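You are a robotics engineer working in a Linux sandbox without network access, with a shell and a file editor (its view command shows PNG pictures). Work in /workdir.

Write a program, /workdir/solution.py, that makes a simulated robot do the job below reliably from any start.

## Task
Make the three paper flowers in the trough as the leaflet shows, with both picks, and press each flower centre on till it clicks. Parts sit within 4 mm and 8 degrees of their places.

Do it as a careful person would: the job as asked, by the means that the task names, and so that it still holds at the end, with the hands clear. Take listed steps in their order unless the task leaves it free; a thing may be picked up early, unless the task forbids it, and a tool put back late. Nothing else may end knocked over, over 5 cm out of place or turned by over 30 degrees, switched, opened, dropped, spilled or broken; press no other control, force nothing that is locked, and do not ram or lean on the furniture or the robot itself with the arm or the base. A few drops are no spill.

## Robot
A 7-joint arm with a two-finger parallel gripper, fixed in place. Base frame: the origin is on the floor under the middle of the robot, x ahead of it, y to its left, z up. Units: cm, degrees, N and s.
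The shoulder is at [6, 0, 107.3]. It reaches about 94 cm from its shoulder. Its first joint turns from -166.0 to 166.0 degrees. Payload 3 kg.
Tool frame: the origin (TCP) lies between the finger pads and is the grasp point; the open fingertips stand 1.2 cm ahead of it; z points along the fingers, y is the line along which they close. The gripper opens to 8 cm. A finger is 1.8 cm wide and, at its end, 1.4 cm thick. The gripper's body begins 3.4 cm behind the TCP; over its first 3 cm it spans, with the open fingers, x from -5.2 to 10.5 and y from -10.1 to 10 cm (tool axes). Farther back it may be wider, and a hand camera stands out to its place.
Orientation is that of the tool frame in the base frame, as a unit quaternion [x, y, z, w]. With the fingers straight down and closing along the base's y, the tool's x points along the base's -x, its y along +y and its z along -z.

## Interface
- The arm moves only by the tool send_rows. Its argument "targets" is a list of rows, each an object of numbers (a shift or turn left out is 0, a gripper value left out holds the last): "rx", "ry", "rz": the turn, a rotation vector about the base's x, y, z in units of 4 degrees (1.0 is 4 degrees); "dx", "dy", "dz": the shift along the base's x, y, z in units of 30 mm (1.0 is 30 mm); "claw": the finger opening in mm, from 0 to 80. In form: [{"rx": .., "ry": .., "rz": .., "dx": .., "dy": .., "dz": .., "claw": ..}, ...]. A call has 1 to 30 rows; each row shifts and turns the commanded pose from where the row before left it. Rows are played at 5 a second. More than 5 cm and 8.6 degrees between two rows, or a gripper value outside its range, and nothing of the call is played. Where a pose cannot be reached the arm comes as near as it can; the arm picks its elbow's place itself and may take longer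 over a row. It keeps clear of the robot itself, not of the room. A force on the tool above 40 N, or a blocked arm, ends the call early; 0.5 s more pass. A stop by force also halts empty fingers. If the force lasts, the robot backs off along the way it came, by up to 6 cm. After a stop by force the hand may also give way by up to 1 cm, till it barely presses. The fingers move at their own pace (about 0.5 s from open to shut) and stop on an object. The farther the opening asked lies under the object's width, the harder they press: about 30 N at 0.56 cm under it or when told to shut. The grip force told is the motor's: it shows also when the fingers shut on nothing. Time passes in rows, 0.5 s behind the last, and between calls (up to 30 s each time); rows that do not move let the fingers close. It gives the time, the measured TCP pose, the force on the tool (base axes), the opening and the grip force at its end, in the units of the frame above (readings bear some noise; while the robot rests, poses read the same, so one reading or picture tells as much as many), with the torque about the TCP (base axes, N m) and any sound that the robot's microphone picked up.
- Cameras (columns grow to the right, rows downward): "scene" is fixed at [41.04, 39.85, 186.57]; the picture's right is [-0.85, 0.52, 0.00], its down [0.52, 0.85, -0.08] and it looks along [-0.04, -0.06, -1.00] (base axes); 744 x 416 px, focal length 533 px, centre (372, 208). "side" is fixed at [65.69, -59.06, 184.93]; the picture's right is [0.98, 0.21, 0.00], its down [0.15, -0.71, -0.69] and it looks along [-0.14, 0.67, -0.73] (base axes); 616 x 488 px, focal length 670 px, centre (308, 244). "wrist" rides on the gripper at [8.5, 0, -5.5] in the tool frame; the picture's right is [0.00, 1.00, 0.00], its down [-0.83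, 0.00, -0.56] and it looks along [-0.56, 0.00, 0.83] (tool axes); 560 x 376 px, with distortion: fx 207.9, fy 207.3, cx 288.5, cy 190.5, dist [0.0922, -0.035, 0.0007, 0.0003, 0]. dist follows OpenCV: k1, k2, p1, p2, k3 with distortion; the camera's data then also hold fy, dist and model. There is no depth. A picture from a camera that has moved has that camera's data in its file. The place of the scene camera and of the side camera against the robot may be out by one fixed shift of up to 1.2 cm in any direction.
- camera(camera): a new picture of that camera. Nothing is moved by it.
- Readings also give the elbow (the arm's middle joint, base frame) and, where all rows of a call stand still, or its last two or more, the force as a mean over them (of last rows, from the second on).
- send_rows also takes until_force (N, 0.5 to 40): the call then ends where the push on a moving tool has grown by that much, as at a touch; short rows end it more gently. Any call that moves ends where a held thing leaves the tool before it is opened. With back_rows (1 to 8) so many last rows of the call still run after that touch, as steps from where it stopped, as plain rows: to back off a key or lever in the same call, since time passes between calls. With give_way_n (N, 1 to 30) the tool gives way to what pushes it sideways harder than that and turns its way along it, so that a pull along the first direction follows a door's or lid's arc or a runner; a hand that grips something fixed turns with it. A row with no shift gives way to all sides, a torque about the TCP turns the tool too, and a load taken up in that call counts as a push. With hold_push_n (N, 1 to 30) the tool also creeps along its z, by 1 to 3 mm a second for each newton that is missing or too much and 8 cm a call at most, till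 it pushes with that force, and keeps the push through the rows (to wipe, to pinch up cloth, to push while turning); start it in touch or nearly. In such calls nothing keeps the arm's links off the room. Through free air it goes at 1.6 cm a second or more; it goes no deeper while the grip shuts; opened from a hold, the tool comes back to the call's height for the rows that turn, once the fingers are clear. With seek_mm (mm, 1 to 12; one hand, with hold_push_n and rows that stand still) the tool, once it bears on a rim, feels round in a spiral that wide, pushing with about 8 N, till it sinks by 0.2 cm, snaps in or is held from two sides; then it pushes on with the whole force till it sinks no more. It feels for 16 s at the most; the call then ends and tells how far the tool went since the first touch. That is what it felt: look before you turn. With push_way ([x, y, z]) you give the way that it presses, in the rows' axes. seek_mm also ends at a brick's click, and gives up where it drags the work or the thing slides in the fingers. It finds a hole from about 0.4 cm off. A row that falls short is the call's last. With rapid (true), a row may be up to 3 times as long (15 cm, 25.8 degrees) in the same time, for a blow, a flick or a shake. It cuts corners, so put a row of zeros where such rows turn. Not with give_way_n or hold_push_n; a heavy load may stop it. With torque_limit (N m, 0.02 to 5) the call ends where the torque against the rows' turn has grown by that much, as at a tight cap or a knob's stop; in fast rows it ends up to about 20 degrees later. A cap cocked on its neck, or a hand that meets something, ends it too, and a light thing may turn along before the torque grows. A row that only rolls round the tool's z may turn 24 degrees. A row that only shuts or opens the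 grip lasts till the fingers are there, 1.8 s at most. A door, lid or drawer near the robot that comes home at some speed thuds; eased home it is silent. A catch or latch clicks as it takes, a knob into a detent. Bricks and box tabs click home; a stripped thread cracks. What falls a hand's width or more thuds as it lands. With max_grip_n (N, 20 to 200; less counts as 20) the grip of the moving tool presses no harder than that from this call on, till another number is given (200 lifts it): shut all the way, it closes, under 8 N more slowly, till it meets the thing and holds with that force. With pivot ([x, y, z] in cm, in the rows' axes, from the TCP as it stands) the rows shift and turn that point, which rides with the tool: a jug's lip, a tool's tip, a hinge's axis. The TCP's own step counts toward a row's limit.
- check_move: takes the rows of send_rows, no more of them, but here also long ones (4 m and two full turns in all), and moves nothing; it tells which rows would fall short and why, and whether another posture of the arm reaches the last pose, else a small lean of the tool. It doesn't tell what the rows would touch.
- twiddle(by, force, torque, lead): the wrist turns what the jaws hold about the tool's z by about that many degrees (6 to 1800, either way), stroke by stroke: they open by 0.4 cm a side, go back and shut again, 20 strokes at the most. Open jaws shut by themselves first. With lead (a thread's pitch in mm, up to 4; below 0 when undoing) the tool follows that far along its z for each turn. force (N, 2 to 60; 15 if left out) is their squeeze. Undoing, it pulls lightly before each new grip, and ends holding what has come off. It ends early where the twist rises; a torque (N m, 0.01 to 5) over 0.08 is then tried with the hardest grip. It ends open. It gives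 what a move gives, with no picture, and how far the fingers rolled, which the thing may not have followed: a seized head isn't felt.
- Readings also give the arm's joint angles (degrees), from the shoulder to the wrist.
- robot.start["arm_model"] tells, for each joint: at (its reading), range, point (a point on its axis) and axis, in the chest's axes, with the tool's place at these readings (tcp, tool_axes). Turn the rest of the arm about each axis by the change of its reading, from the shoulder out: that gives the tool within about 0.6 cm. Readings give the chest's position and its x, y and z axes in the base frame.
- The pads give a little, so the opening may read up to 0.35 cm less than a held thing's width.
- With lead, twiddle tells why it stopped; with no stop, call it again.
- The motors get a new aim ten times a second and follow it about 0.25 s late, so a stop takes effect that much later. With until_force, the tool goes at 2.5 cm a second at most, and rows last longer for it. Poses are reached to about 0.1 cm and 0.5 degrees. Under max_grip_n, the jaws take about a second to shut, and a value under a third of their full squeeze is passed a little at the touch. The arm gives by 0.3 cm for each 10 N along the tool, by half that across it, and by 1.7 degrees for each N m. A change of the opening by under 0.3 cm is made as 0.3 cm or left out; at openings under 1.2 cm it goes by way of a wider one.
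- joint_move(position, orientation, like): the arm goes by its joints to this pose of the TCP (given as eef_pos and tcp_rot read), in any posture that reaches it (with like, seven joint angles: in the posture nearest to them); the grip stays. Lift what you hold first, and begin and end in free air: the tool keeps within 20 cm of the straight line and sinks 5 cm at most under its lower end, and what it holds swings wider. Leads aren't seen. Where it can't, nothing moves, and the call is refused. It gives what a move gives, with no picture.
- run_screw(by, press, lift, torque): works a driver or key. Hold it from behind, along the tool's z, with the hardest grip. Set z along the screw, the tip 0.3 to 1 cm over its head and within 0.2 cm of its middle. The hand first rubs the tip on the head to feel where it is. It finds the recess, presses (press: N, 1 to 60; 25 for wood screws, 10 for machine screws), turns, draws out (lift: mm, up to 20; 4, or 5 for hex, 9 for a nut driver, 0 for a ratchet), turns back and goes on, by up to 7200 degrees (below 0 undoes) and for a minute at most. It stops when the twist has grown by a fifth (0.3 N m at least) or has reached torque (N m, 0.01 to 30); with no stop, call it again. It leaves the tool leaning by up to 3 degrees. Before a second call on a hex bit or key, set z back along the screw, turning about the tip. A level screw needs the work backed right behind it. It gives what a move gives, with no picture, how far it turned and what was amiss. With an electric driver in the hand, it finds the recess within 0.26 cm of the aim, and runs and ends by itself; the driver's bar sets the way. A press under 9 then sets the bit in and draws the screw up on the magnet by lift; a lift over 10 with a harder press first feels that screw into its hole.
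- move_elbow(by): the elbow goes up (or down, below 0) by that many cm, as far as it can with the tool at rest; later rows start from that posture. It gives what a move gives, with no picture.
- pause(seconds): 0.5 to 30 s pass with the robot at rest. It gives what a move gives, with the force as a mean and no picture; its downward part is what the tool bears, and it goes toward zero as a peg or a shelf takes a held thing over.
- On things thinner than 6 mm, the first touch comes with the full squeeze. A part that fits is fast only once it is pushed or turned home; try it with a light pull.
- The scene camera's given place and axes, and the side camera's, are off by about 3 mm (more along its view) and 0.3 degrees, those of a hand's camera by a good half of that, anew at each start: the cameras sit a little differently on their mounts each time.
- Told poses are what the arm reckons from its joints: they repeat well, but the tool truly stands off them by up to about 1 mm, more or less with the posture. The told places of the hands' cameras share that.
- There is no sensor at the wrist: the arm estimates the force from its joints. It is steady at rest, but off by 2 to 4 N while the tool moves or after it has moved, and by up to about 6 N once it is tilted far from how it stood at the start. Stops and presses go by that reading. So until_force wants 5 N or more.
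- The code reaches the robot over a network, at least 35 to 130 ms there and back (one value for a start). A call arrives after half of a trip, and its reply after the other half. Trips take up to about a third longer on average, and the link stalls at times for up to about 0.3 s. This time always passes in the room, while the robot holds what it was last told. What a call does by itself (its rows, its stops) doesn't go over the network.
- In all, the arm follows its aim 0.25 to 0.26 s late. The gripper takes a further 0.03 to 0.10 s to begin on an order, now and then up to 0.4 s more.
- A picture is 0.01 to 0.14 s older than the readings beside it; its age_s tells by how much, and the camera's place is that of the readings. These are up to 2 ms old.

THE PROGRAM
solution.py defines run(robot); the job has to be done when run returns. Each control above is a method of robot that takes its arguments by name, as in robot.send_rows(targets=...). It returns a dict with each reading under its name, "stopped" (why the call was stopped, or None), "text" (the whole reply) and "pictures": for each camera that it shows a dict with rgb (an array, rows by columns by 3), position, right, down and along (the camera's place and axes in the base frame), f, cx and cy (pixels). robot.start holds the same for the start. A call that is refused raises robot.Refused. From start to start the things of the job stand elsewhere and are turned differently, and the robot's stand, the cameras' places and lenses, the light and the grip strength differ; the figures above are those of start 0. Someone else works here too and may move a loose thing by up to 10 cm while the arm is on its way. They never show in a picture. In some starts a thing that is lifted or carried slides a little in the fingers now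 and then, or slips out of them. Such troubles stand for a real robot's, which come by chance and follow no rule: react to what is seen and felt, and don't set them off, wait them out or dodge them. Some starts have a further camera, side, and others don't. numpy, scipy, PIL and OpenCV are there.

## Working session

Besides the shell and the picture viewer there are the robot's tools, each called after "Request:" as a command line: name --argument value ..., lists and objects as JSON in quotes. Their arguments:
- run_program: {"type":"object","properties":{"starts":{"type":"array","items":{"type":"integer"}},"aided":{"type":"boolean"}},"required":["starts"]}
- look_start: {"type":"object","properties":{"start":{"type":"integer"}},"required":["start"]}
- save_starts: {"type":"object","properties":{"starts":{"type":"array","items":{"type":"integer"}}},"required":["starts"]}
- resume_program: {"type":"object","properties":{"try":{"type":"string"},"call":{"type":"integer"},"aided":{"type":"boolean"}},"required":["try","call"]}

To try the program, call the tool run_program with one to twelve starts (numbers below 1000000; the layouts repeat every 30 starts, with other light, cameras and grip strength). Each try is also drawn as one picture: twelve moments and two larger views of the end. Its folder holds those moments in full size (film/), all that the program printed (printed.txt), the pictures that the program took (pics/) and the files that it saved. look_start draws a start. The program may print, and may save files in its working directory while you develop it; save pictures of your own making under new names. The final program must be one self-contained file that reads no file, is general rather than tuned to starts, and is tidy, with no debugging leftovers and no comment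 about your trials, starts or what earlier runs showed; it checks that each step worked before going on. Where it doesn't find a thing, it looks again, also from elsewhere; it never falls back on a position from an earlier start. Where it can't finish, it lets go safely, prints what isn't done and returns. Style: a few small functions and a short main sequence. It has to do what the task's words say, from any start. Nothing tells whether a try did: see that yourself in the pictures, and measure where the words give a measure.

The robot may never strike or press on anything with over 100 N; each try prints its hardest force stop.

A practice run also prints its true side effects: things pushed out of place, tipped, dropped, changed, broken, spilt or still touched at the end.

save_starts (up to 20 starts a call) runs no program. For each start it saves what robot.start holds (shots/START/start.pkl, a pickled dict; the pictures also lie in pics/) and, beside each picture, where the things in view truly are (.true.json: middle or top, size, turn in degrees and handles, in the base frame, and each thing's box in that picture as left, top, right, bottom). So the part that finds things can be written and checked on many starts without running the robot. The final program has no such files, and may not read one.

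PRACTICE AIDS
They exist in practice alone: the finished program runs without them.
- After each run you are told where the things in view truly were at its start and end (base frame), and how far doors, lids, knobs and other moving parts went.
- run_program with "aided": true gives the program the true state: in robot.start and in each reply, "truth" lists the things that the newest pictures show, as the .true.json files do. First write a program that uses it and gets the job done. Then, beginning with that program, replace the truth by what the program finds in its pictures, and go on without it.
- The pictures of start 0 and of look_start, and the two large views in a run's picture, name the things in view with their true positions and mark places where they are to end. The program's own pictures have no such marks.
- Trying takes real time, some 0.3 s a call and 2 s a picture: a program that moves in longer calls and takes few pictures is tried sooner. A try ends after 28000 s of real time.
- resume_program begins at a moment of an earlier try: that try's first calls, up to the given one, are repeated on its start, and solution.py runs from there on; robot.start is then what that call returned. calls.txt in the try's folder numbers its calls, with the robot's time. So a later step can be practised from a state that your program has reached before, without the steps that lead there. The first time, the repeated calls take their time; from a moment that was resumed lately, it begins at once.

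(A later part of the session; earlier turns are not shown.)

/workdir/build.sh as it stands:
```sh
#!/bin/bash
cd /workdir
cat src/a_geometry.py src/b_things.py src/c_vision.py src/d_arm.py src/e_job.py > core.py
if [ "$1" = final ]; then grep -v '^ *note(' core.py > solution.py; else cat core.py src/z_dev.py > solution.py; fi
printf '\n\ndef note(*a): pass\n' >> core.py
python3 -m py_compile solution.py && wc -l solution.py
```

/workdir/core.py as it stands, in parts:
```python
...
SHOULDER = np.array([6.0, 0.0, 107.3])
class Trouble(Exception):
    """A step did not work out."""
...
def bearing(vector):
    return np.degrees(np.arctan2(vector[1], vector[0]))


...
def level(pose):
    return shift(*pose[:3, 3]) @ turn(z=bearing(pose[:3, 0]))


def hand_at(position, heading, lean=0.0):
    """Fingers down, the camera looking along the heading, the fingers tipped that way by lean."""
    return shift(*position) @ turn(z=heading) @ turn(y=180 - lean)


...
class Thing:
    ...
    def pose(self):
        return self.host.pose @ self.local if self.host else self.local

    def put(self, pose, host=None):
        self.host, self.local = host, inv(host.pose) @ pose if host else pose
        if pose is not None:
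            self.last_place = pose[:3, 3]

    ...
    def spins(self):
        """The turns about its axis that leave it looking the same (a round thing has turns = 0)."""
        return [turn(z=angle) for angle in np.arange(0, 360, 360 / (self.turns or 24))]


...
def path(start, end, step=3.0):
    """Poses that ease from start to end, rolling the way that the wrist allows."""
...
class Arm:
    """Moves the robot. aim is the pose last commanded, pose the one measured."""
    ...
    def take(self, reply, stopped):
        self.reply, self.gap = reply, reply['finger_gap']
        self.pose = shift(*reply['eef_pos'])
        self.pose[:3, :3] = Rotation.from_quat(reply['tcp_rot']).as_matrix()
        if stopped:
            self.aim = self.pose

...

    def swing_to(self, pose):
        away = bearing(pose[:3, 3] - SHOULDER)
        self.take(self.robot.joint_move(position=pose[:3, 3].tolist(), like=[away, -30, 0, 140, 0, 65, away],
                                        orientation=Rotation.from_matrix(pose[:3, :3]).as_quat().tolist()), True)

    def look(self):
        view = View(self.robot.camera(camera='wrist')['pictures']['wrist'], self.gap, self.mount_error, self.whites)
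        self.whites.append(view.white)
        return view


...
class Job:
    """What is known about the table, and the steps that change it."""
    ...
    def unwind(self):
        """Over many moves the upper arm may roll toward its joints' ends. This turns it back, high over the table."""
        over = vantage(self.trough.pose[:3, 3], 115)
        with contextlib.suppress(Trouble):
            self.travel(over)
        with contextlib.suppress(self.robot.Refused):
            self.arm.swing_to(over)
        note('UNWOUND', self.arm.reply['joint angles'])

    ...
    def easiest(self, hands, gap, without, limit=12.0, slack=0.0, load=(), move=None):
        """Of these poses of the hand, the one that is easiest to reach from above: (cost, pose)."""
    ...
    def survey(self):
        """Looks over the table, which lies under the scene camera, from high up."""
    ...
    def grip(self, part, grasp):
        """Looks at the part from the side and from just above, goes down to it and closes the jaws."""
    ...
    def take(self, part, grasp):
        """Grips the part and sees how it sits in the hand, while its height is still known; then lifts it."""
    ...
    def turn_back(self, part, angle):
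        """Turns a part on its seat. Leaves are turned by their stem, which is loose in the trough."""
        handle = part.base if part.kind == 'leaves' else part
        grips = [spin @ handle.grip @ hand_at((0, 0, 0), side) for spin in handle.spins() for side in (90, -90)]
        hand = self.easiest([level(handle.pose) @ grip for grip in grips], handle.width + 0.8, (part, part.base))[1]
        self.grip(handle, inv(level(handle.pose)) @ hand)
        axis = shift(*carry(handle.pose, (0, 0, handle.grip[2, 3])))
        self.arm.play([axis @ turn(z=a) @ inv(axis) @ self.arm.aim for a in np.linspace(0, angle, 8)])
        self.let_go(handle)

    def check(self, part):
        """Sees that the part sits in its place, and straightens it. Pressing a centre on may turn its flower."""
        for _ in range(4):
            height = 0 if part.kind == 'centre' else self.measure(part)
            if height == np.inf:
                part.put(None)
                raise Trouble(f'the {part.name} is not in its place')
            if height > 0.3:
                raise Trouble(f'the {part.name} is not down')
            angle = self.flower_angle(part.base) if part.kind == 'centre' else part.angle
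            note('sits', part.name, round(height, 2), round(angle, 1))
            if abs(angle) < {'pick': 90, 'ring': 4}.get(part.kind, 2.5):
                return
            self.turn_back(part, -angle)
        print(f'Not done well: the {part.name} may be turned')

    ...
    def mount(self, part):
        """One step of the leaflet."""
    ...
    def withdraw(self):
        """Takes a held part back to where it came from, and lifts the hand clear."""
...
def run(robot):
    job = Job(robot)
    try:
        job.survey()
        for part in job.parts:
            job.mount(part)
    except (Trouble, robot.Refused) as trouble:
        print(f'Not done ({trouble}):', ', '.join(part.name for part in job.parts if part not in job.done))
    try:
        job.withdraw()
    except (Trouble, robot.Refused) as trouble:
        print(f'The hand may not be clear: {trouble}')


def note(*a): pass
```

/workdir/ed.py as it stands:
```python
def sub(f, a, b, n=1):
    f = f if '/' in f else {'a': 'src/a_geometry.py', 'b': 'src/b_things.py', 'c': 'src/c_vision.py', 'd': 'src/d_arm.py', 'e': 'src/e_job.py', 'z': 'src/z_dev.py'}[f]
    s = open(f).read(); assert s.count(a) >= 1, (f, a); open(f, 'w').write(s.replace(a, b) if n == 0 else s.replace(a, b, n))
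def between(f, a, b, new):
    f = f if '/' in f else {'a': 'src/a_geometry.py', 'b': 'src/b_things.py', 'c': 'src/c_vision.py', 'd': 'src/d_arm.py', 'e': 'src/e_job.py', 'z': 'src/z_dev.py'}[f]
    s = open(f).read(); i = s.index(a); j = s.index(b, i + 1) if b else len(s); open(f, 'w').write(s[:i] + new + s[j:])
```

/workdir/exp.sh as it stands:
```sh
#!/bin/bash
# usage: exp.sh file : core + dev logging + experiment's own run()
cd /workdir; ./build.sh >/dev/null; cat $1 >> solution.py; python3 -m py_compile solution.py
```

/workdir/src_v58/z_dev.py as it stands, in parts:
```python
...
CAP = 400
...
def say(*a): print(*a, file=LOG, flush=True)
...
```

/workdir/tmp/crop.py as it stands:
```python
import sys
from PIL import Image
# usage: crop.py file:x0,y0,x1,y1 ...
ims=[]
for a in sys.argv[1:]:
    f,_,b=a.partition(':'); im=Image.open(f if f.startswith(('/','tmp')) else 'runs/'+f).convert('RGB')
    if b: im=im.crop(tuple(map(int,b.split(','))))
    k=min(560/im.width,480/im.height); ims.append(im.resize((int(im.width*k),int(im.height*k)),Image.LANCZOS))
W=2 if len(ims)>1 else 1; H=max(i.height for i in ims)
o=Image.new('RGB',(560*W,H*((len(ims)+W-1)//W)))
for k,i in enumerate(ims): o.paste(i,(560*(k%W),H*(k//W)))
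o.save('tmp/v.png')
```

```bash
cd /workdir && tail -40 runs/060_start276/log.txt | cut -c1-180; cat runs/060_start276/printed.txt | tail -20
```

```text
 p172 held brown centre 0.86 [-0.   -0.    1.93] change [ 0.  0. -0.] [-0.04 -0.   -0.  ] 
 p172 base trough 0.91 [45.75 35.11 74.97] yaw -126.2 tilt 0.1 
 p172 stem dark green stem 0.95 [46.23 34.75 76.89] yaw -126.9 tilt 0.5 
miss [0.   0.02 0.01] [-0.1  -0.04  0.03]
    #790 t926 n5 [46.23 34.86 90.  ] h84 j-2 e[-0.04  0.07  0.06] F[-0.1, -0.4, 2.9] gap 1.5 24.6
    #791 t926 n1 [46.23 34.82 89.87] h84 j-2 e[-0.04  0.03 -0.07] F[0.0, -0.4, 1.7] gap 2.4 0.1
    #792 t928 n4 [46.22 34.82 92.94] h84 j-2 e[-0.05  0.03 -0.  ] F[1.4, -0.3, -0.9] gap 2.4 0.0
    #793 t929 n2 [46.28 34.88 93.14] h75 j-3 e[ 0.04  0.   -0.03] F[-0.1, 1.0, 0.3] gap 2.4 0.1
    #794 t930 n1 [46.27 34.88 93.14] h75 j-3 e[ 0.03  0.   -0.03] F[-0.1, 0.7, 0.5] gap 0.0 32.2
    #795 t933 n9 [46.22 34.88 91.22] h75 j-2 e[-0.02  0.    0.05] F[-1.0, 0.8, 2.2] gap 0.0 32.5
    #796 t934 n1 [46.24 34.91 90.96] h75 j-2 e[0.   0.03 0.09] F[0.0, 0.4, 3.8] gap 0.0 32.3
    #797 t934 n1 [46.25 34.95 90.91] h75 j-2 e[0.01 0.07 0.34] F[0.2, -0.6, 9.8] gap 0.0 32.5
    #798 t935 n1 [46.31 34.97 90.81] h75 j-2 e[0.07 0.09 0.54] F[-0.8, -0.7, 10.7] gap 0.0 32.2 heard: snap
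    #799 t937 n6 [46.22 34.9  93.18] h75 j-2 e[-0.02  0.02  0.01] F[0.8, -0.1, -1.1] gap 0.0 32.3
    #800 t939 n7 [44.68 33.48 93.04] h41 j-4 e[0.01 0.   0.04] F[0.2, 0.7, 0.1] gap 7.97 0.1
 p173 base trough 0.97 [45.68 35.12 74.98] yaw -126.3 tilt 0.0 
 p173 stem dark green stem 0.00 [46.16 34.77 77.08] yaw -126.3 tilt 0.0 
 p173 check yellow ring 0.51 [46.19 34.76 86.42] yaw -122.5 tilt 2.3 
sits brown centre 0 2.7
    #802 t941 n3 [41.74 40.27 93.6 ] h39 j-6 e[-0.04  0.04  0.02] F[-0.2, -0.6, 0.2] gap 5.6 0.0
 p174 close brown centre 0.70 [46.17 34.8  88.08] yaw -126.9 tilt 0.1 
    #804 t942 n3 [46.17 34.74 93.63] h39 j-8 e[ 0.01 -0.03  0.05] F[0.8, -1.3, 0.7] gap 3.2 0.1
    #805 t943 n1 [46.14 34.77 93.64] h39 j-8 e[-0.02  0.    0.06] F[1.1, -0.7, 0.4] gap 2.4 0.2
 p175 close brown centre 0.76 [46.24 34.79 88.02] yaw -128.2 tilt 0.0 
    #807 t944 n1 [46.27 34.77 91.47] h37 j-8 e[ 0.03 -0.02 -0.05] F[1.9, 0.6, 0.7] gap 2.4 0.0
    #808 t945 n2 [46.21 34.81 89.51] h37 j-8 e[-0.03  0.02 -0.01] F[0.2, -0.1, 1.3] gap 2.4 0.0
    #809 t947 n9 [46.22 34.79 89.51] h37 j-8 e[-0.02  0.   -0.01] F[0.0, -0.2, -0.1] gap 2.4 0.0
    #810 t949 n1 [46.22 34.79 89.5 ] h37 j-8 e[-0.02  0.   -0.02] F[0.1, -0.1, 0.1] gap 1.5 28.0
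    #811 t951 n8 [46.21 34.78 89.5 ] h34 j-8 e[-0.03 -0.01 -0.02] F[0.5, -1.7, -0.1] gap 1.5 27.0
    #812 t952 n1 [46.21 34.78 89.5 ] h34 j-8 e[-0.03 -0.01 -0.02] F[0.6, -1.7, -0.3] gap 2.4 0.0
    #813 t953 n4 [46.23 34.78 92.5 ] h34 j-8 e[-0.01 -0.01 -0.02] F[1.1, -0.1, -0.7] gap 2.4 0.0
    #814 t954 n2 [44.57 33.4  92.99] h41 j-8 e[-0.02 -0.01 -0.01] F[1.3, 1.4, 0.4] gap 7.97 0.2
 p176 base trough 0.96 [45.7  35.09 74.98] yaw -126.2 tilt 0.0 
 p176 stem dark green stem 0.00 [46.19 34.74 77.08] yaw -126.2 tilt 0.0 
 p176 check yellow ring 0.43 [46.21 34.74 86.4 ] yaw -126.4 tilt 2.9 
    #816 t957 n8 [45.9  32.68 93.04] h81 j-5 e[ 0.04 -0.01  0.04] F[0.0, 0.7, 0.8] gap 7.97 0.0
 p177 base trough 0.96 [45.76 35.1  75.01] yaw -126.3 tilt 0.0 
 p177 stem dark green stem 0.00 [46.24 34.74 77.11] yaw -126.3 tilt 0.0 
 p177 check yellow ring 0.47 [46.23 34.76 86.37] yaw -128.7 tilt 4.3 
sits brown centre 0 -3.6
  File "<frozen runpy>", line 203, in _run_module_as_main
  File "<frozen runpy>", line 88, in _run_code
  File "solution.py", line 1497, in run
    real_run(Spy(robot))
    ~~~~~~~~^^^^^^^^^^^^
  File "solution.py", line 1425, in run
    job.mount(part)
    ~~~~~~~~~^^^^^^
  File "solution.py", line 1399, in mount
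    self.check(part)
    ~~~~~~~~~~^^^^^^
  File "solution.py", line 1343, in check
    self.turn_back(part, -angle)
    ~~~~~~~~~~~~~~^^^^^^^^^^^^^^
  File "solution.py", line 1325, in turn_back
    self.grip(handle, inv(level(handle.pose)) @ hand)
                      ~~~~~~~~~~~~~~~~~~~~~~~~^~~~~~
ValueError: matmul: Input operand 1 does not have enough dimensions (has 0, gufunc core with signature (n?,k),(k,m?)->(n?,m?) requires 1)
```

```bash
cd /workdir && for k in centre leaves ring; do echo $k; grep -h "^sits.*$k" runs/0{56,58,59,60}_*/log.txt | awk '{print int($NF+100.5)-100}' | sort -n | uniq -c | awk '{printf "%s:%s ", $2,$1} END {print ""}'; done; for d in runs/0{56,58,59,60}_*; do echo $d $(grep "^sits.*centre" $d/log.txt | awk '{printf "%s %s; ", $2,$NF}'); done | awk 'NF>7'; cat st.py | head -40
```

```text
centre
-4:1 -2:2 -1:12 0:57 1:48 2:5 3:3 
leaves
-17:1 -6:3 -5:3 -3:6 -2:1 -1:12 0:69 1:39 2:11 3:7 4:5 5:1 6:4 7:2 8:1 11:1 
ring
-4:1 -2:4 -1:25 0:116 1:80 2:32 3:5 4:2 5:1 
runs/060_start216 yellow 0.5; brown -0.3; cream 2.8; cream -1.6;
"""Summary of runs from their logs."""
import sys, glob, re, numpy as np
num = lambda s: np.array([float(x) for x in s.split()])
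for d in sorted(sum([glob.glob('runs/' + a + '*') for a in sys.argv[1:]], [])):
    L = open(d + '/log.txt').read().split('\n')
    print(d, '|', ' '.join(l[5:].replace(' ', '_', 1) + ';' for l in L if l.startswith('sits') and (abs(float(l.split()[-1])) > 3 or abs(float(l.split()[-2])) > 0.2)))
    n = 0
    for l in L:
        m = re.search(r' held .*change \[([^\]]*)\] \[([^\]]*)\]', l)
        if 'crack' in l or 'thud' in l or 'left the tool' in l or l.startswith('TROUBLE') or (m and (abs(num(m.group(1))[2]) > 0.15 or abs(num(m.group(2))).max() > 3.5)):
            n += 1
            if n < 9: print('   ', re.sub(r' +', ' ', re.sub(r'e\[.*gap|; the commanded.*', '', l.strip()))[:135])
```

```bash
cd /workdir && grep -n "purple\|TROUBLE" runs/060_start213/log.txt | grep -v "None" | cut -c1-150 | sed -n 6,40p; ls runs/060_start213 | grep -n "purple" | head -8
```

```text
447: p85 found purple ring 0.90 [25.22 64.68 76.3 ] yaw 27.0 tilt 0.0 
530: p97 found purple ring 0.89 [25.23 64.7  76.3 ] yaw 26.4 tilt 0.0 
606: p108 found purple ring 0.91 [25.26 64.72 76.3 ] yaw 26.9 tilt 0.0 
660: p117 found purple ring 0.91 [25.23 64.72 76.3 ] yaw 25.9 tilt 0.0 
724: p130 found purple ring 0.90 [25.24 64.73 76.3 ] yaw 26.2 tilt 0.0 
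786: p143 found purple ring 0.90 [25.22 64.64 76.3 ] yaw 26.2 tilt 0.0 
787:#589 PLAN purple ring 1.53 heading 116 lean 0
790: p144 close purple ring 1.00 [25.19 64.86 76.3 ] yaw 26.5 tilt 0.1 
793: p145 close purple ring 0.98 [25.18 64.83 76.32] yaw 26.8 tilt 0.2 
811: p146 rest purple ring 0.90 [0.07 0.07 1.32] change [0.09 0.01 0.  ] 
816: p147 held purple ring 0.86 [0.04 0.07 1.34] change [ 0.02 -0.01  0.02] [-0.25  0.83 -0.27] 
822: p148 held purple ring 0.01 [0.02 0.07 1.31] change [-0.01  0.01 -0.04] [ 0.25 -0.71  0.28] 
823:TROUBLE the purple ring is not in the hand
824: p149 held purple ring 0.01 [0.03 0.07 1.26] change [-0.01  0.   -0.09] [ 0.28 -0.36  0.24] 
842: p158 found purple ring 0.03 [41.94 54.51 75.28] yaw 17.2 tilt 0.8 
861: p169 check purple ring 0.35 [46.39 41.13 87.37] yaw -165.6 tilt 1.0 
865: p170 check purple ring 0.24 [46.5  41.03 87.39] yaw -179.0 tilt 1.3 
869: p171 check purple ring 0.18 [46.36 41.09 86.52] yaw 169.9 tilt 1.4 
881: p179 found purple ring 0.02 [42.4  52.79 76.73] yaw 14.2 tilt 2.3 
900: p190 check purple ring 0.37 [46.38 41.14 87.33] yaw -167.3 tilt 2.1 
904: p191 check purple ring 0.24 [46.47 41.03 87.07] yaw 141.1 tilt 1.2 
908: p192 check purple ring 0.21 [46.39 41.1  87.18] yaw 169.9 tilt 1.3 
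909:TROUBLE the purple ring was not found
911: p193 held purple ring 0.01 [0.03 0.07 1.29] change [-0.01  0.01 -0.05] [ 0.24 -0.65  0.28] 
920: p196 found purple ring 0.10 [55.56 49.45 75.93] yaw 74.2 tilt 4.6 
926: p198 close purple ring 0.00 [55.56 49.45 75.93] yaw 74.2 tilt 4.6 
930: p200 found purple ring 0.07 [48.8  49.71 75.25] yaw 22.2 tilt 1.2 
955: p215 check purple ring 0.38 [46.4  41.17 87.21] yaw -165.6 tilt 1.9 
959: p216 check purple ring 0.25 [46.47 41.03 87.45] yaw 150.6 tilt 1.1 
963: p217 check purple ring 0.18 [46.4  41.06 87.16] yaw 169.7 tilt 1.3 
966: p219 found purple ring 0.13 [53.98 47.5  78.29] yaw 40.7 tilt 2.0 
972: p221 close purple ring 0.00 [54.01 47.49 79.34] yaw 40.7 tilt 178.0 
976: p223 found purple ring 0.08 [48.82 49.76 75.28] yaw 23.0 tilt 0.6 
979: p225 found purple ring 0.02 [58.83 41.95 75.27] yaw 10.1 tilt 0.4 
1001: p238 check purple ring 0.38 [46.4  41.17 87.39] yaw -167.7 tilt 1.6 
176:d144_close_purple_ring.jpg
177:d145_close_purple_ring.jpg
182:d169_check_purple_ring.jpg
184:d170_check_purple_ring.jpg
186:d171_check_purple_ring.jpg
188:d190_check_purple_ring.jpg
190:d191_check_purple_ring.jpg
192:d192_check_purple_ring.jpg
```

```bash
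cd /workdir && sed -n 811,830p runs/060_start213/log.txt | cut -c1-170; python3 tmp/crop.py 060_start213/d147_held.jpg 060_start213/d148_held.jpg 060_start213/d169_check_purple_ring.jpg:400,250,760,520 060_start213/d170_check_purple_ring.jpg:400,250,760,520
```

```text
 p146 rest purple ring 0.90 [0.07 0.07 1.32] change [0.09 0.01 0.  ] 
    #614 t775 n5 [25.21 64.82 81.33] h117 j-4 e[-0.03 -0.04  0.01] F[0.8, 0.9, -1.0] gap 3.84 0.8
    #615 t777 n6 [35.77 52.9  81.3 ] h117 j-6 e[-0.02 -0.02 -0.02] F[-1.1, 1.2, 1.0] gap 3.84 0.5
    #616 t778 n4 [35.79 52.88 91.89] h117 j-6 e[ 0.   -0.04  0.07] F[0.3, -0.3, -0.7] gap 3.84 0.9
    #617 t780 n6 [41.   38.18 91.92] h117 j-9 e[-0.02 -0.03  0.07] F[0.4, 0.5, 1.9] gap 3.84 1.1
 p147 held purple ring 0.86 [0.04 0.07 1.34] change [ 0.02 -0.01  0.02] [-0.25  0.83 -0.27] 
 p147 base trough 1.00 [53.76 40.43 74.98] yaw 171.0 tilt 0.0 
 p147 stem light brown stem 1.00 [46.26 41.01 77.08] yaw 171.0 tilt 0.2 
    #619 t782 n3 [46.3  41.03 91.81] h117 j-12 e[-0.05 -0.01 -0.03] F[-0.4, 0.0, 0.2] gap 3.84 0.0
    #620 t782 n1 [46.33 41.01 91.28] h117 j-12 e[-0.02 -0.03  0.05] F[0.1, 0.9, 1.6] gap 3.84 0.1
    #621 t785 n9 [46.3  40.99 91.27] h117 j-12 e[-0.05 -0.05  0.04] F[0.3, 0.8, 0.5] gap 3.84 0.1
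 p148 held purple ring 0.01 [0.02 0.07 1.31] change [-0.01  0.01 -0.04] [ 0.25 -0.71  0.28] 
TROUBLE the purple ring is not in the hand
 p149 held purple ring 0.01 [0.03 0.07 1.26] change [-0.01  0.   -0.09] [ 0.28 -0.36  0.24] 
    #624 t786 n1 [46.3  40.98 91.27] h117 j-12 e[-0.05 -0.06  0.04] F[0.3, 0.7, 0.5] gap 4.64 0.0
    #625 t788 n1 [46.3  40.98 91.27] h117 j-12 e[-0.05 -0.06  0.04] F[0.2, 0.7, 0.5] gap 6.24 0.0
    #626 t789 n4 [46.4  40.99 94.3 ] h117 j-12 e[ 0.05 -0.05  0.07] F[0.1, 0.2, -1.6] gap 6.24 0.1
    #627 t790 n1 [46.39 41.   94.48] h117 j-12 e[ 0.04 -0.04 -0.02] F[-0.1, -0.2, -1.6] gap 6.24 0.1
    #628 t793 n11 [29.85 55.13 98.  ] h67 j-8 e[-0.02 -0.03 -0.  ] F[0.9, -0.3, 0.6] gap 8.0 0.1
 p150 found purple ring 0.00 None 
```

View /workdir/tmp/v.png

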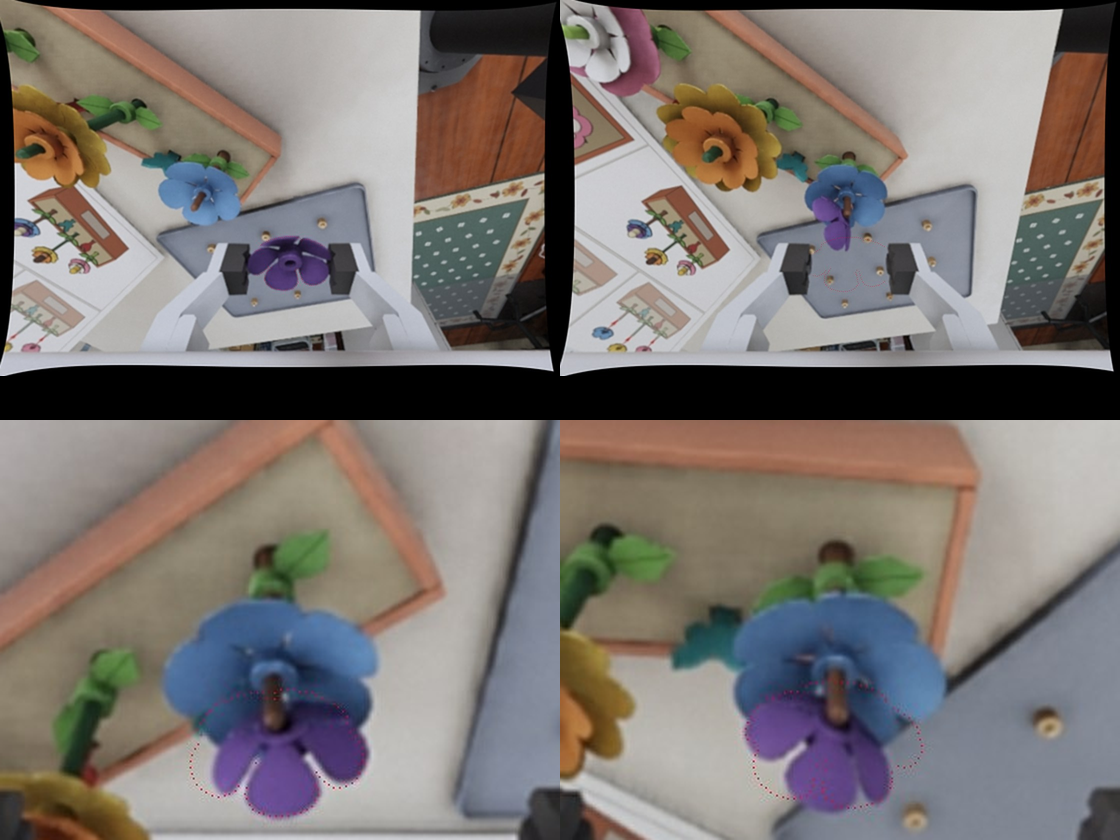

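```bash
cd /workdir && cat off.py; cat tmp/natdrops.py; for d in runs/0{49,52,54,56,58,59,60}_*; do grep -q "^DROP" $d/log.txt && continue; awk -v d=$d '/ held /{h=$0} /^TROUBLE.*not in the hand/{n=$3" "$4; want=1} want&&/ close /&&$5>0.5{print d, n, "->", $3,$4,$5,$6,$7,$8,$(NF-2),$(NF-1),$NF; want=0}' $d/log.txt; done | cut -c6-130
```

```text
from core import *
import json, glob, re
np.set_printoptions(suppress=True, precision=2, linewidth=200)
def vecs(l): return [np.array(v.split(), float) for v in re.findall(r'\[([^\]]*)\]', l) if ',' not in v]
class Run:
    def __init__(s, name):
        s.d = 'runs/' + name; s.L = open(s.d + '/log.txt').read().split('\n')
        s.calls = [int(l.split()[0]) for l in open(s.d + '/calls.txt') if 'camera' in l]
        s.err = [vecs(l)[-1] for l in s.L if l.startswith('table')][0]
        s.gaps = [(int(m.group(1)), float(m.group(2))) for m in (re.match(r' +#(\d+) .* gap ([\d.]+)', l) for l in s.L) if m]
        s.whites = []; s.files = sorted(glob.glob(s.d + '/pics/*_wrist.png'), key=lambda f: int(f.split('/')[-1].split('_')[0]))
        for n in range(1, 8): s.whites.append(s.view(n).white)
    def view(s, n):
        c = s.calls[n - 1]; f = s.files[n][:-4]
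        j = json.load(open(f + '.json')); j['rgb'] = cv2.imread(f + '.png')[..., ::-1]
        gap = ([8] + [g for k, g in s.gaps if k < c])[-1]
        return View(j, gap, s.err, s.whites)
    def lines(s, pat):
        for i, l in enumerate(s.L):
            m = re.match(r' p(\d+) (' + pat + r') (\d\.\d\d) \[(.*?)\] yaw (\S+) tilt (\S+)', l)
            if m: g = m.groups(); yield i, int(g[0]), g[1], float(g[-4]), np.array(g[-3].split(), float), float(g[-2]), float(g[-1])
def runs(*pats): return [Run(d[5:]) for p in pats for d in sorted(glob.glob(f'runs/{p}*')) if len(glob.glob(d + '/pics/*_wrist.png')) > 20]
import glob,re,sys
for d in sorted(glob.glob('runs/0[2-9]*')):
    try: L=open(d+'/log.txt').read().split('\n')
    except: continue
    if any(l.startswith('DROP') for l in L): continue
    part=None;last=None
    for i,l in enumerate(L):
        m=re.search(r' rest (.*?) \d',l)
        if m: part=m.group(1); n=0; p0=re.search(r'\[(.*?)\]',L[i-1]); p0=[float(x) for x in p0.group(1).split()] if p0 else None; seen=False
        if part and 'left the tool' in l and not seen:
            p=[float(x) for x in re.search(r'\[(.*?)\]',l).group(1).split()]; seen=True
            print(d[5:],part,'dz %.1f dxy %.1f'%(p[2]-p0[2],((p[0]-p0[0])**2+(p[1]-p0[1])**2)**.5))
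        if part and l.startswith('TROUBLE') and 'not in the hand' in l and not seen: print(d[5:],part,'silent'); seen=True
049_start133 yellow centre -> yellow centre 1.00 [67.07 6.87 75.45] 1.0 tilt 0.3
049_start133 yellow centre -> yellow centre 1.00 [61.97 13.35 75.46] -0.5 tilt 0.3
049_start142 green leaves -> green leaves 0.97 [13.08 55.73 76.29] 127.6 tilt 1.4
054_start154 green leaves -> green leaves 0.97 [28.34 45.55 76.3 110.6 tilt 0.7
056_start160 cream centre -> cream centre 0.94 [79.36 22.84 75.55] 1.5 tilt 0.1
058_start173 green leaves -> green leaves 0.97 [18.09 56.74 76.23] 149.4 tilt 1.7
059_start181 cream centre -> cream centre 1.00 [44.69 32.53 86.58] -129.9 tilt 0.2
060_start183 yellow centre -> yellow centre 0.97 [77.1 24.03 75.64] 1.0 tilt 0.1
060_start213 green leaves -> green leaves 0.96 [31. 50.64 75.47] 114.8 tilt 0.8
060_start216 blue ring -> blue ring 0.80 [39.5 59.59 76.32] 23.9 tilt 4.3
060_start216 blue ring -> blue ring 0.82 [39.62 59.68 76.25] 25.6 tilt 4.1
060_start216 blue ring -> blue ring 0.79 [39.6 59.66 76.32] 26.2 tilt 3.9
060_start216 blue ring -> blue ring 0.84 [39.68 59.77 76.21] 27.1 tilt 3.5
```

```bash
cd /workdir && cp -r src src_v61 && cat > tmp/p62.py <<'EOF'
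from ed import *
sub('e', """        grips = [spin @ handle.grip @ hand_at((0, 0, 0), side) for spin in handle.spins() for side in (90, -90)]
        hand = self.easiest([level(handle.pose) @ grip for grip in grips], handle.width + 0.8, (part, part.base))[1]
        self.grip(""", """        hands = [level(handle.pose) @ spin @ handle.grip @ hand_at((0, 0, 0.25 * (part.kind == 'centre')), side)
                 for spin in handle.spins() for side in (90, -90)]
        hand = self.easiest(hands, handle.width + 0.8, (part, part.base))[1]
        if hand is None:
            raise Trouble(f'no room to turn the {part.name}')
        self.grip(""")
sub('e', """            if abs(angle) < {'pick': 90, 'ring': 4}.get(part.kind, 2.5):
                return
            self.turn_back(part, -angle)
""", """            if abs(angle) < {'pick': 90, 'ring': 4, 'centre': 3.5}.get(part.kind, 2.5):
                return
            with contextlib.suppress(Trouble):
                self.turn_back(part, -angle)
""")
sub('e', """        with contextlib.suppress(self.robot.Refused):
            self.arm.swing_to(over)
""", """        self.arm.swing_to(over)
""")
between('d', "    def swing_to(self, pose):", "    def look(self):", '''    def swing_to(self, pose):
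        """Goes to the pose by the joints, into a posture with the elbow up, if the robot can."""
        away, quaternion = bearing(pose[:3, 3] - SHOULDER), Rotation.from_matrix(pose[:3, :3]).as_quat()
        with contextlib.suppress(self.robot.Refused):
            self.take(self.robot.joint_move(position=pose[:3, 3].tolist(), orientation=quaternion.tolist(),
                                            like=[away, -30, 0, 140, 0, 65, away]), True)

''')
sub('e', """    except (Trouble, robot.Refused) as trouble:
        print(f'Not done (""", """    except Exception as trouble:
        note('CRASH', __import__('traceback').format_exc())
        print(f'Not done (""")
sub('e', """    except (Trouble, robot.Refused) as trouble:
        print(f'The hand""", """    except Exception as trouble:
        print(f'The hand""")
EOF
python3 tmp/p62.py && cat > tmp/e_drop4.py <<'EOF'

def real_run(robot):
    global CAP
    job = Job(robot); arm = job.arm
    rng = np.random.default_rng(int(abs(arm.pose[0,3])*1000 + abs(arm.pose[1,3])*100) + SEED)
    plan = dict(left=None, armed=None); real_play = Arm.play; real_base = Job.see_base
    def see_base(s, part, views):
        if s.held and plan['armed'] is not None: plan['left'], plan['armed'] = plan['armed'], None
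        return real_base(s, part, views)
    Job.see_base = see_base
    def play(s, poses, gap=None, **o):
        if job.held is None or plan['left'] is None: return real_play(s, poses, gap, **o)
        if len(poses) < 8: poses = path(s.aim, poses[-1], 1.2)
        way = np.cumsum([norm((b - a)[:2, 3]) for a, b in zip([s.aim] + poses, poses)])
        if plan['left'] >= way[-1]:
            plan['left'] -= way[-1]; return real_play(s, poses, gap, **o)
        k = int(np.searchsorted(way, plan['left'])); plan['left'] = None
        if k and not real_play(s, poses[:k], gap, **o): return False
        off = norm(((s.aim @ job.hold) - job.held.base.pose @ job.held.seat)[:2, 3])
        say('DROP', job.held.name, s.aim[:3, 3], 'off', round(off, 1), '#', STATE['calls'], 'p', STATE['pics']); plan['did'] = off + .01
        w = job.held.width
        ok = real_play(s, poses[k:k + 2], w + 0.6, **o); real_play(s, [s.aim], w + 0.6); real_play(s, [s.aim], max(w - 1.2, 0))
        return ok and (real_play(s, poses[k + 2:], None, **o) if poses[k + 2:] else True)
    Arm.play = play
    job.survey(); bad = []; out = []
    for part in job.parts:
        if part.base in bad or STATE['pics'] > 480: continue
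        plan.update(left=None, armed=rng.uniform(0, 7) if rng.random() < CHANCE.get(part.kind) else None, did=None)
        c = STATE['calls']; CAP = STATE['pics'] + 70
        try: job.mount(part); res = 'ok'
        except (Trouble, robot.Refused) as e:
            res = 'FAILED'; say('FAILED', part.name, e); plan['left'] = None; CAP += 5
            if part.kind == 'leaves': part.put(part.base.pose @ part.seat, part.base); job.done.append(part)
            else: bad += [part] + [part.base] * (part.base is not job.trough)
            try: job.withdraw()
            except Trouble: break
        if plan['did'] or res != 'ok': out.append(f"{part.name} {plan['did'] or 0:.1f} {res} {STATE['calls'] - c}")
    job.withdraw(); print('; '.join(out))
real_print = print
def print(*a, **k):
    if not str(a[0]).startswith('Trying'): real_print(*a, **k)
SEED, CHANCE = 3, dict(pick=0, stem=0, leaves=.3, ring=.3, centre=.8)
EOF
./exp.sh tmp/e_drop4.py
```

```text
(no output)
```

Request:
run_program --starts '[1,4,7,11,12,15,18,20]' --aided true

```text
start 1: the program ran to its end; ended at 2052 s after 1318 calls; force stops 0; side effects: none; picture: runs/061_start1/film.png
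truly, at the start (base frame, cm): flower trough middle [48.9, 38.6, 77.4], turned -129.0 degrees; short stem middle [74.5, 27.7, 79.9], turned -41.0 degrees; leaf pair middle [25.1, 51.4, 76.7], turned -49.0 degrees; large petal ring middle [29.6, 70.3, 76.9], turned -39.0 degrees; small petal ring middle [30.5, 58.0, 76.8], turned -39.0 degrees; long stem middle [79.3, 23.4, 81.4], turned -41.0 degrees; leaf pair middle [18.6, 56.8, 76.7], turned -34.0 degrees; large petal ring middle [23.0, 75.7, 76.9], turned -39.0 degrees; small petal ring middle [23.9, 63.4, 76.8], turned -39.0 degrees; medium stem middle [69.6, 32.0, 80.6], turned -41.0 degrees; leaf pair middle [12.0, 62.1, 76.7], turned -19.0 degrees; large petal ring middle [36.3, 64.9, 76.9], turned -39.0 degrees; small petal ring middle [17.4, 68.7, 76.8], turned -39.0 degrees; heart pick middle [71.1, 18.7, 78.3], turned -41.0 degrees; butterfly pick middle [65.5, 23.6, 78.3], turned -41.0 degrees; flower centre middle [80.3, 14.2, 76.3], turned 88.0 degrees
truly, at the end (base frame, cm): 
pink ring 3.9 FAILED 169; purple ring 3.9 ok 184; brown centre 5.4 FAILED 230; cream centre 0.6 FAILED 228
calls 1318 pics 362 cpu 383 done 12

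start 4: the program ran to its end; ended at 2016 s after 1411 calls; force stops 0; side effects: flowers leaf on the floor; picture: runs/061_start4/film.png
truly, at the start (base frame, cm): flower trough middle [51.1, 31.4, 77.4], turned 161.0 degrees; short stem middle [82.5, 19.7, 79.9], turned -44.0 degrees; leaf pair middle [28.3, 45.5, 76.7], turned -60.0 degrees; large petal ring middle [36.2, 63.3, 76.9], turned -50.0 degrees; small petal ring middle [34.8, 51.0, 76.8], turned -50.0 degrees; long stem middle [87.2, 15.2, 81.4], turned -44.0 degrees; leaf pair middle [22.8, 51.9, 76.7], turned -45.0 degrees; large petal ring middle [30.6, 69.7, 76.9], turned -50.0 degrees; small petal ring middle [29.3, 57.4, 76.8], turned -50.0 degrees; medium stem middle [77.9, 24.2, 80.6], turned -44.0 degrees; leaf pair middle [17.3, 58.4, 76.7], turned -30.0 degrees; large petal ring middle [41.7, 56.7, 76.9], turned -50.0 degrees; small petal ring middle [23.8, 63.9, 76.8], turned -50.0 degrees; heart pick middle [78.8, 10.8, 78.3], turned -44.0 degrees; butterfly pick middle [73.4, 16.0, 78.3], turned -44.0 degrees; flower centre middle [77.9, 5.3, 76.3], turned 41.0 degrees
truly, at the end (base frame, cm): flower trough middle [51.1, 31.4, 77.4], turned 161.0 degrees; short stem middle [58.0, 28.3, 81.5], turned -49.0 degrees; leaf pair middle [34.2, 26.6, 0.4], turned -20.0 degrees; large petal ring middle [58.0, 28.3, 83.9], turned -141.0 degrees; small petal ring middle [55.9, 17.8, 75.5], turned 148.0 degrees; long stem middle [50.7, 30.8, 83.0], turned -8.0 degrees; leaf pair middle [58.0, 28.3, 81.5], turned 0.0 degrees; large petal ring middle [50.6, 30.8, 86.9], turned -128.0 degrees; small petal ring middle [49.9, 31.0, 88.7], turned -97.0 degrees; medium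 stem middle [43.7, 33.3, 82.3], turned 10.0 degrees; leaf pair middle [50.8, 30.8, 81.6], turned -179.0 degrees; large petal ring middle [43.6, 33.2, 85.5], turned -58.0 degrees; small petal ring middle [41.8, 32.8, 86.1], turned -59.0 degrees; heart pick middle [55.3, 32.0, 79.9], turned -19.0 degrees; butterfly pick middle [48.2, 34.5, 79.9], turned -19.0 degrees; flower centre middle [77.9, 5.3, 76.3], turned 41.0 degrees
green leaves 3.9 ok 179; green leaves 0.0 FAILED 304; white ring 4.5 FAILED 218; orange ring 0.4 FAILED 179; purple ring 1.5 FAILED 167
calls 1411 pics 402 cpu 202 done 11

start 7: the program ran to its end; ended at 2919 s after 3335 calls; force stops 0; side effects: flowers eye on the floor; picture: runs/061_start7/film.png
truly, at the start (base frame, cm): flower trough middle [45.6, 47.0, 77.4], turned -130.0 degrees; short stem middle [68.5, 31.0, 79.9], turned -34.0 degrees; leaf pair middle [21.3, 56.7, 76.7], turned -55.0 degrees; large petal ring middle [27.7, 75.1, 76.9], turned -45.0 degrees; small petal ring middle [27.3, 62.8, 76.8], turned -45.0 degrees; long stem middle [73.9, 27.3, 81.4], turned -34.0 degrees; leaf pair middle [15.3, 62.7, 76.7], turned -40.0 degrees; large petal ring middle [21.6, 81.1, 76.9], turned -45.0 degrees; small petal ring middle [21.3, 68.8, 76.8], turned -45.0 degrees; medium stem middle [63.1, 34.6, 80.6], turned -34.0 degrees; leaf pair middle [9.3, 68.8, 76.7], turned -25.0 degrees; large petal ring middle [33.7, 69.1, 76.9], turned -45.0 degrees; small petal ring middle [15.3, 74.7, 76.8], turned -45.0 degrees; heart pick middle [66.4, 21.5, 78.3], turned -34.0 degrees; butterfly pick middle [60.1, 25.7, 78.3], turned -34.0 degrees; flower centre middle [71.4, 15.2, 76.3], turned -67.0 degrees
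truly, at the end (base frame, cm): flower trough middle [45.6, 47.0, 77.4], turned -130.0 degrees; short stem middle [50.8, 52.3, 81.5], turned -17.0 degrees; leaf pair middle [48.4, 54.4, 80.1], turned -132.0 degrees; large petal ring middle [50.7, 52.2, 83.9], turned -70.0 degrees; small petal ring middle [50.7, 52.2, 84.7], turned -69.0 degrees; long stem middle [46.0, 46.6, 83.0], turned 24.0 degrees; leaf pair middle [46.0, 46.6, 81.5], turned -126.0 degrees; large petal ring middle [46.0, 46.6, 86.9], turned -93.0 degrees; small petal ring middle [46.0, 46.6, 87.7], turned -83.0 degrees; medium stem middle [41.2, 40.9, 82.2], turned -40.0 degrees; leaf pair middle [50.8, 52.3, 81.6], turned -112.0 degrees; large petal ring middle [41.1, 40.8, 85.4], turned -135.0 degrees; small petal ring middle [41.2, 40.8, 86.2], turned -61.0 degrees; heart pick middle [46.5, 51.1, 79.9], turned 50.0 degrees; butterfly pick middle [41.6, 45.4, 79.9], turned 50.0 degrees; flower centre middle [49.3, 52.3, 85.6], turned -71.0 degrees
green leaves 0.6 FAILED 1909; green leaves 0.0 FAILED 175; yellow centre 2.0 FAILED 166; brown centre 3.0 ok 373; cream centre 5.6 FAILED 212
calls 3335 pics 456 cpu 637 done 15

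start 11: the program ran to its end; ended at 2198 s after 1476 calls; force stops 0; side effects: none; picture: runs/061_start11/film.png
truly, at the start (base frame, cm): flower trough middle [62.1, -2.7, 77.4], turned 137.0 degrees; short stem middle [70.6, -33.5, 79.9], turned -90.0 degrees; leaf pair middle [53.6, 17.1, 76.7], turned -101.0 degrees; large petal ring middle [71.3, 25.2, 76.9], turned -91.0 degrees; small petal ring middle [62.1, 16.9, 76.8], turned -91.0 degrees; long stem middle [70.6, -40.0, 81.4], turned -90.0 degrees; leaf pair middle [53.8, 25.6, 76.7], turned -86.0 degrees; large petal ring middle [71.4, 33.7, 76.9], turned -91.0 degrees; small petal ring middle [62.3, 25.4, 76.8], turned -91.0 degrees; medium stem middle [70.6, -27.0, 80.6], turned -90.0 degrees; leaf pair middle [54.0, 34.1, 76.7], turned -71.0 degrees; large petal ring middle [71.1, 16.7, 76.9], turned -91.0 degrees; small petal ring middle [62.5, 33.8, 76.8], turned -91.0 degrees; heart pick middle [61.6, -37.0, 78.3], turned -90.0 degrees; butterfly pick middle [61.6, -29.5, 78.3], turned -90.0 degrees; flower centre middle [59.2, -41.6, 76.3], turned 111.0 degrees
truly, at the end (base frame, cm): 
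green leaves 1.5 ok 200; green leaves 0.0 FAILED 152; white ring 5.4 FAILED 206; purple ring 4.6 ok 113; brown centre 3.9 FAILED 203; cream centre 0.2 ok 165
calls 1476 pics 426 cpu 331 done 14

start 12: the program ran to its end; ended at 2446 s after 1410 calls; force stops 0; side effects: none; picture: runs/061_start12/film.png
truly, at the start (base frame, cm): flower trough middle [43.8, 37.0, 77.4], turned 129.0 degrees; short stem middle [72.9, 25.1, 79.9], turned -46.0 degrees; leaf pair middle [24.3, 52.0, 76.7], turned -57.0 degrees; large petal ring middle [31.4, 70.1, 76.9], turned -47.0 degrees; small petal ring middle [30.6, 57.7, 76.8], turned -47.0 degrees; long stem middle [77.4, 20.5, 81.4], turned -46.0 degrees; leaf pair middle [18.6, 58.2, 76.7], turned -42.0 degrees; large petal ring middle [25.7, 76.3, 76.9], turned -47.0 degrees; small petal ring middle [24.8, 64.0, 76.8], turned -47.0 degrees; medium stem middle [68.3, 29.7, 80.6], turned -46.0 degrees; leaf pair middle [12.8, 64.5, 76.7], turned -27.0 degrees; large petal ring middle [37.3, 63.8, 76.9], turned -47.0 degrees; small petal ring middle [19.1, 70.2, 76.8], turned -47.0 degrees; heart pick middle [68.9, 16.3, 78.3], turned -46.0 degrees; butterfly pick middle [63.6, 21.7, 78.3], turned -46.0 degrees; flower centre middle [72.4, 11.7, 76.3], turned -135.0 degrees
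truly, at the end (base frame, cm): flower trough middle [43.8, 37.0, 77.4], turned 129.0 degrees; short stem middle [48.1, 30.9, 81.5], turned 10.0 degrees; leaf pair middle [48.1, 30.9, 81.5], turned -29.0 degrees; large petal ring middle [48.0, 30.8, 83.9], turned -50.0 degrees; small petal ring middle [48.1, 30.9, 84.7], turned -51.0 degrees; long stem middle [43.3, 36.7, 83.0], turned -20.0 degrees; leaf pair middle [48.1, 30.8, 82.4], turned -32.0 degrees; large petal ring middle [43.2, 36.7, 86.9], turned -50.0 degrees; small petal ring middle [43.2, 36.7, 87.7], turned -95.0 degrees; medium stem middle [38.5, 42.5, 82.3], turned -7.0 degrees; leaf pair middle [43.3, 36.7, 81.6], turned -33.0 degrees; large petal ring middle [38.5, 42.6, 85.4], turned -16.0 degrees; small petal ring middle [38.4, 42.5, 86.2], turned -88.0 degrees; heart pick middle [47.7, 35.4, 79.9], turned -51.0 degrees; butterfly pick middle [43.0, 41.2, 79.9], turned -51.0 degrees; flower centre middle [44.1, 35.6, 80.4], turned 77.0 degrees
green leaves 0.2 ok 97; green leaves 5.4 ok 144; green leaves 0.0 FAILED 145; yellow centre 2.1 FAILED 174; brown centre 1.5 FAILED 202; cream centre 0.4 FAILED 212
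calls 1410 pics 451 cpu 524 done 14

start 15: the program ran to its end; ended at 1893 s after 1136 calls; force stops 0; side effects: none; picture: runs/061_start15/film.png
truly, at the start (base frame, cm): flower trough middle [53.4, 32.9, 77.4], turned 163.0 degrees; short stem middle [80.7, 19.1, 79.9], turned -45.0 degrees; leaf pair middle [34.7, 42.9, 76.7], turned -55.0 degrees; large petal ring middle [40.9, 61.3, 76.9], turned -45.0 degrees; small petal ring middle [40.6, 49.0, 76.8], turned -45.0 degrees; long stem middle [85.3, 14.5, 81.4], turned -45.0 degrees; leaf pair middle [28.6, 48.9, 76.7], turned -40.0 degrees; large petal ring middle [34.8, 67.3, 76.9], turned -45.0 degrees; small petal ring middle [34.6, 54.9, 76.8], turned -45.0 degrees; medium stem middle [76.1, 23.7, 80.6], turned -45.0 degrees; leaf pair middle [22.6, 54.8, 76.7], turned -25.0 degrees; large petal ring middle [47.0, 55.3, 76.9], turned -45.0 degrees; small petal ring middle [28.6, 60.8, 76.8], turned -45.0 degrees; heart pick middle [76.8, 10.3, 78.3], turned -45.0 degrees; butterfly pick middle [71.5, 15.6, 78.3], turned -45.0 degrees; flower centre middle [67.5, 0.1, 76.3], turned 3.0 degrees
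truly, at the end (base frame, cm): flower trough middle [53.4, 32.9, 77.4], turned 163.0 degrees; short stem middle [60.4, 30.2, 81.5], turned -91.0 degrees; leaf pair middle [60.4, 30.2, 81.5], turned 2.0 degrees; large petal ring middle [60.5, 30.2, 83.9], turned -137.0 degrees; small petal ring middle [60.4, 30.2, 84.7], turned 162.0 degrees; long stem middle [53.3, 32.3, 83.0], turned 6.0 degrees; leaf pair middle [46.1, 34.4, 81.6], turned -171.0 degrees; large petal ring middle [53.2, 32.3, 86.9], turned -17.0 degrees; small petal ring middle [53.3, 32.3, 87.7], turned -63.0 degrees; medium stem middle [46.0, 34.4, 82.3], turned 9.0 degrees; leaf pair middle [53.2, 32.3, 81.5], turned -175.0 degrees; large petal ring middle [46.2, 34.3, 85.4], turned 17.0 degrees; small petal ring middle [46.1, 34.2, 86.2], turned -58.0 degrees; heart pick middle [57.6, 33.7, 79.9], turned -17.0 degrees; butterfly pick middle [50.3, 35.9, 79.9], turned -17.0 degrees; flower centre middle [60.4, 30.2, 85.9], turned 34.0 degrees
pink ring 0.4 ok 98; yellow ring 0.2 ok 100; brown centre 3.9 FAILED 195; cream centre 0.2 FAILED 202
calls 1136 pics 341 cpu 345 done 15

start 18: the program ran to its end; ended at 1731 s after 1111 calls; force stops 0; side effects: none; picture: runs/061_start18/film.png
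truly, at the start (base frame, cm): flower trough middle [46.7, 42.1, 77.4], turned -124.0 degrees; short stem middle [77.9, 30.3, 79.9], turned -43.0 degrees; leaf pair middle [26.8, 59.4, 76.7], turned -55.0 degrees; large petal ring middle [33.1, 77.8, 76.9], turned -45.0 degrees; small petal ring middle [32.8, 65.4, 76.8], turned -45.0 degrees; long stem middle [82.7, 25.9, 81.4], turned -43.0 degrees; leaf pair middle [20.8, 65.4, 76.7], turned -40.0 degrees; large petal ring middle [27.1, 83.8, 76.9], turned -45.0 degrees; small petal ring middle [26.8, 71.4, 76.8], turned -45.0 degrees; medium stem middle [73.2, 34.8, 80.6], turned -43.0 degrees; leaf pair middle [14.7, 71.4, 76.7], turned -25.0 degrees; large petal ring middle [39.2, 71.7, 76.9], turned -45.0 degrees; small petal ring middle [20.8, 77.4, 76.8], turned -45.0 degrees; heart pick middle [74.3, 21.4, 78.3], turned -43.0 degrees; butterfly pick middle [68.9, 26.5, 78.3], turned -43.0 degrees; flower centre middle [63.9, 11.9, 76.3], turned 104.0 degrees
truly, at the end (base frame, cm): flower trough middle [46.7, 42.1, 77.4], turned -124.0 degrees; short stem middle [51.4, 48.0, 81.5], turned -19.0 degrees; leaf pair middle [51.5, 48.0, 81.5], turned -101.0 degrees; large petal ring middle [51.5, 48.0, 83.9], turned -4.0 degrees; small petal ring middle [51.4, 48.1, 84.7], turned -64.0 degrees; long stem middle [47.2, 41.8, 83.0], turned 28.0 degrees; leaf pair middle [47.2, 41.8, 81.5], turned -106.0 degrees; large petal ring middle [47.2, 41.8, 86.9], turned -51.0 degrees; small petal ring middle [37.6, 42.5, 75.5], turned -71.0 degrees; medium stem middle [42.9, 35.5, 82.3], turned -34.0 degrees; leaf pair middle [43.0, 35.5, 81.6], turned -103.0 degrees; large petal ring middle [42.8, 35.5, 85.5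], turned -126.0 degrees; small petal ring middle [41.1, 35.0, 86.1], turned -53.0 degrees; heart pick middle [47.2, 46.4, 80.0], turned 56.0 degrees; butterfly pick middle [43.0, 40.1, 79.9], turned 56.0 degrees; flower centre middle [50.9, 50.0, 80.4], turned 8.0 degrees
orange ring 6.1 FAILED 170; purple ring 1.6 FAILED 166; yellow centre 3.8 FAILED 172
calls 1111 pics 332 cpu 350 done 12

start 20: the program ran to its end; ended at 1785 s after 1292 calls; force stops 0; side effects: none; picture: runs/061_start20/film.png
truly, at the start (base frame, cm): flower trough middle [50.7, 39.9, 77.4], turned 55.0 degrees; short stem middle [80.7, 19.2, 79.9], turned -45.0 degrees; leaf pair middle [31.4, 44.3, 76.7], turned -56.0 degrees; large petal ring middle [38.0, 62.6, 76.9], turned -46.0 degrees; small petal ring middle [37.5, 50.3, 76.8], turned -46.0 degrees; long stem middle [85.3, 14.6, 81.4], turned -45.0 degrees; leaf pair middle [25.5, 50.4, 76.7], turned -41.0 degrees; large petal ring middle [32.0, 68.7, 76.9], turned -46.0 degrees; small petal ring middle [31.5, 56.3, 76.8], turned -46.0 degrees; medium stem middle [76.1, 23.8, 80.6], turned -45.0 degrees; leaf pair middle [19.5, 56.5, 76.7], turned -26.0 degrees; large petal ring middle [44.0, 56.5, 76.9], turned -46.0 degrees; small petal ring middle [25.7, 62.4, 76.8], turned -46.0 degrees; heart pick middle [76.8, 10.3, 78.3], turned -45.0 degrees; butterfly pick middle [71.5, 15.6, 78.3], turned -45.0 degrees; flower centre middle [85.3, 4.9, 76.3], turned -157.0 degrees
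truly, at the end (base frame, cm): flower trough middle [50.7, 39.9, 77.4], turned 55.0 degrees; short stem middle [45.9, 34.1, 81.5], turned -51.0 degrees; leaf pair middle [45.9, 34.1, 81.5], turned -104.0 degrees; large petal ring middle [45.9, 34.1, 83.9], turned -65.0 degrees; small petal ring middle [45.9, 34.1, 84.7], turned -66.0 degrees; long stem middle [50.2, 40.2, 83.0], turned 6.0 degrees; leaf pair middle [46.1, 42.1, 75.7], turned -113.0 degrees; large petal ring middle [50.2, 40.2, 86.9], turned -89.0 degrees; small petal ring middle [50.2, 40.2, 87.7], turned 146.0 degrees; medium stem middle [54.3, 46.3, 82.3], turned -19.0 degrees; leaf pair middle [50.2, 40.2, 81.5], turned -105.0 degrees; large petal ring middle [54.2, 46.2, 85.4], turned -86.0 degrees; small petal ring middle [54.2, 46.2, 86.2], turned -88.0 degrees; heart pick middle [50.2, 35.7, 79.9], turned 54.0 degrees; butterfly pick middle [54.5, 41.8, 79.9], turned 55.0 degrees; flower centre middle [45.9, 34.1, 85.9], turned -27.0 degrees
green leaves 3.0 ok 89; green leaves 0.0 FAILED 232; orange ring 4.6 ok 89; cream centre 0.6 FAILED 231
calls 1292 pics 328 cpu 307 done 16
```

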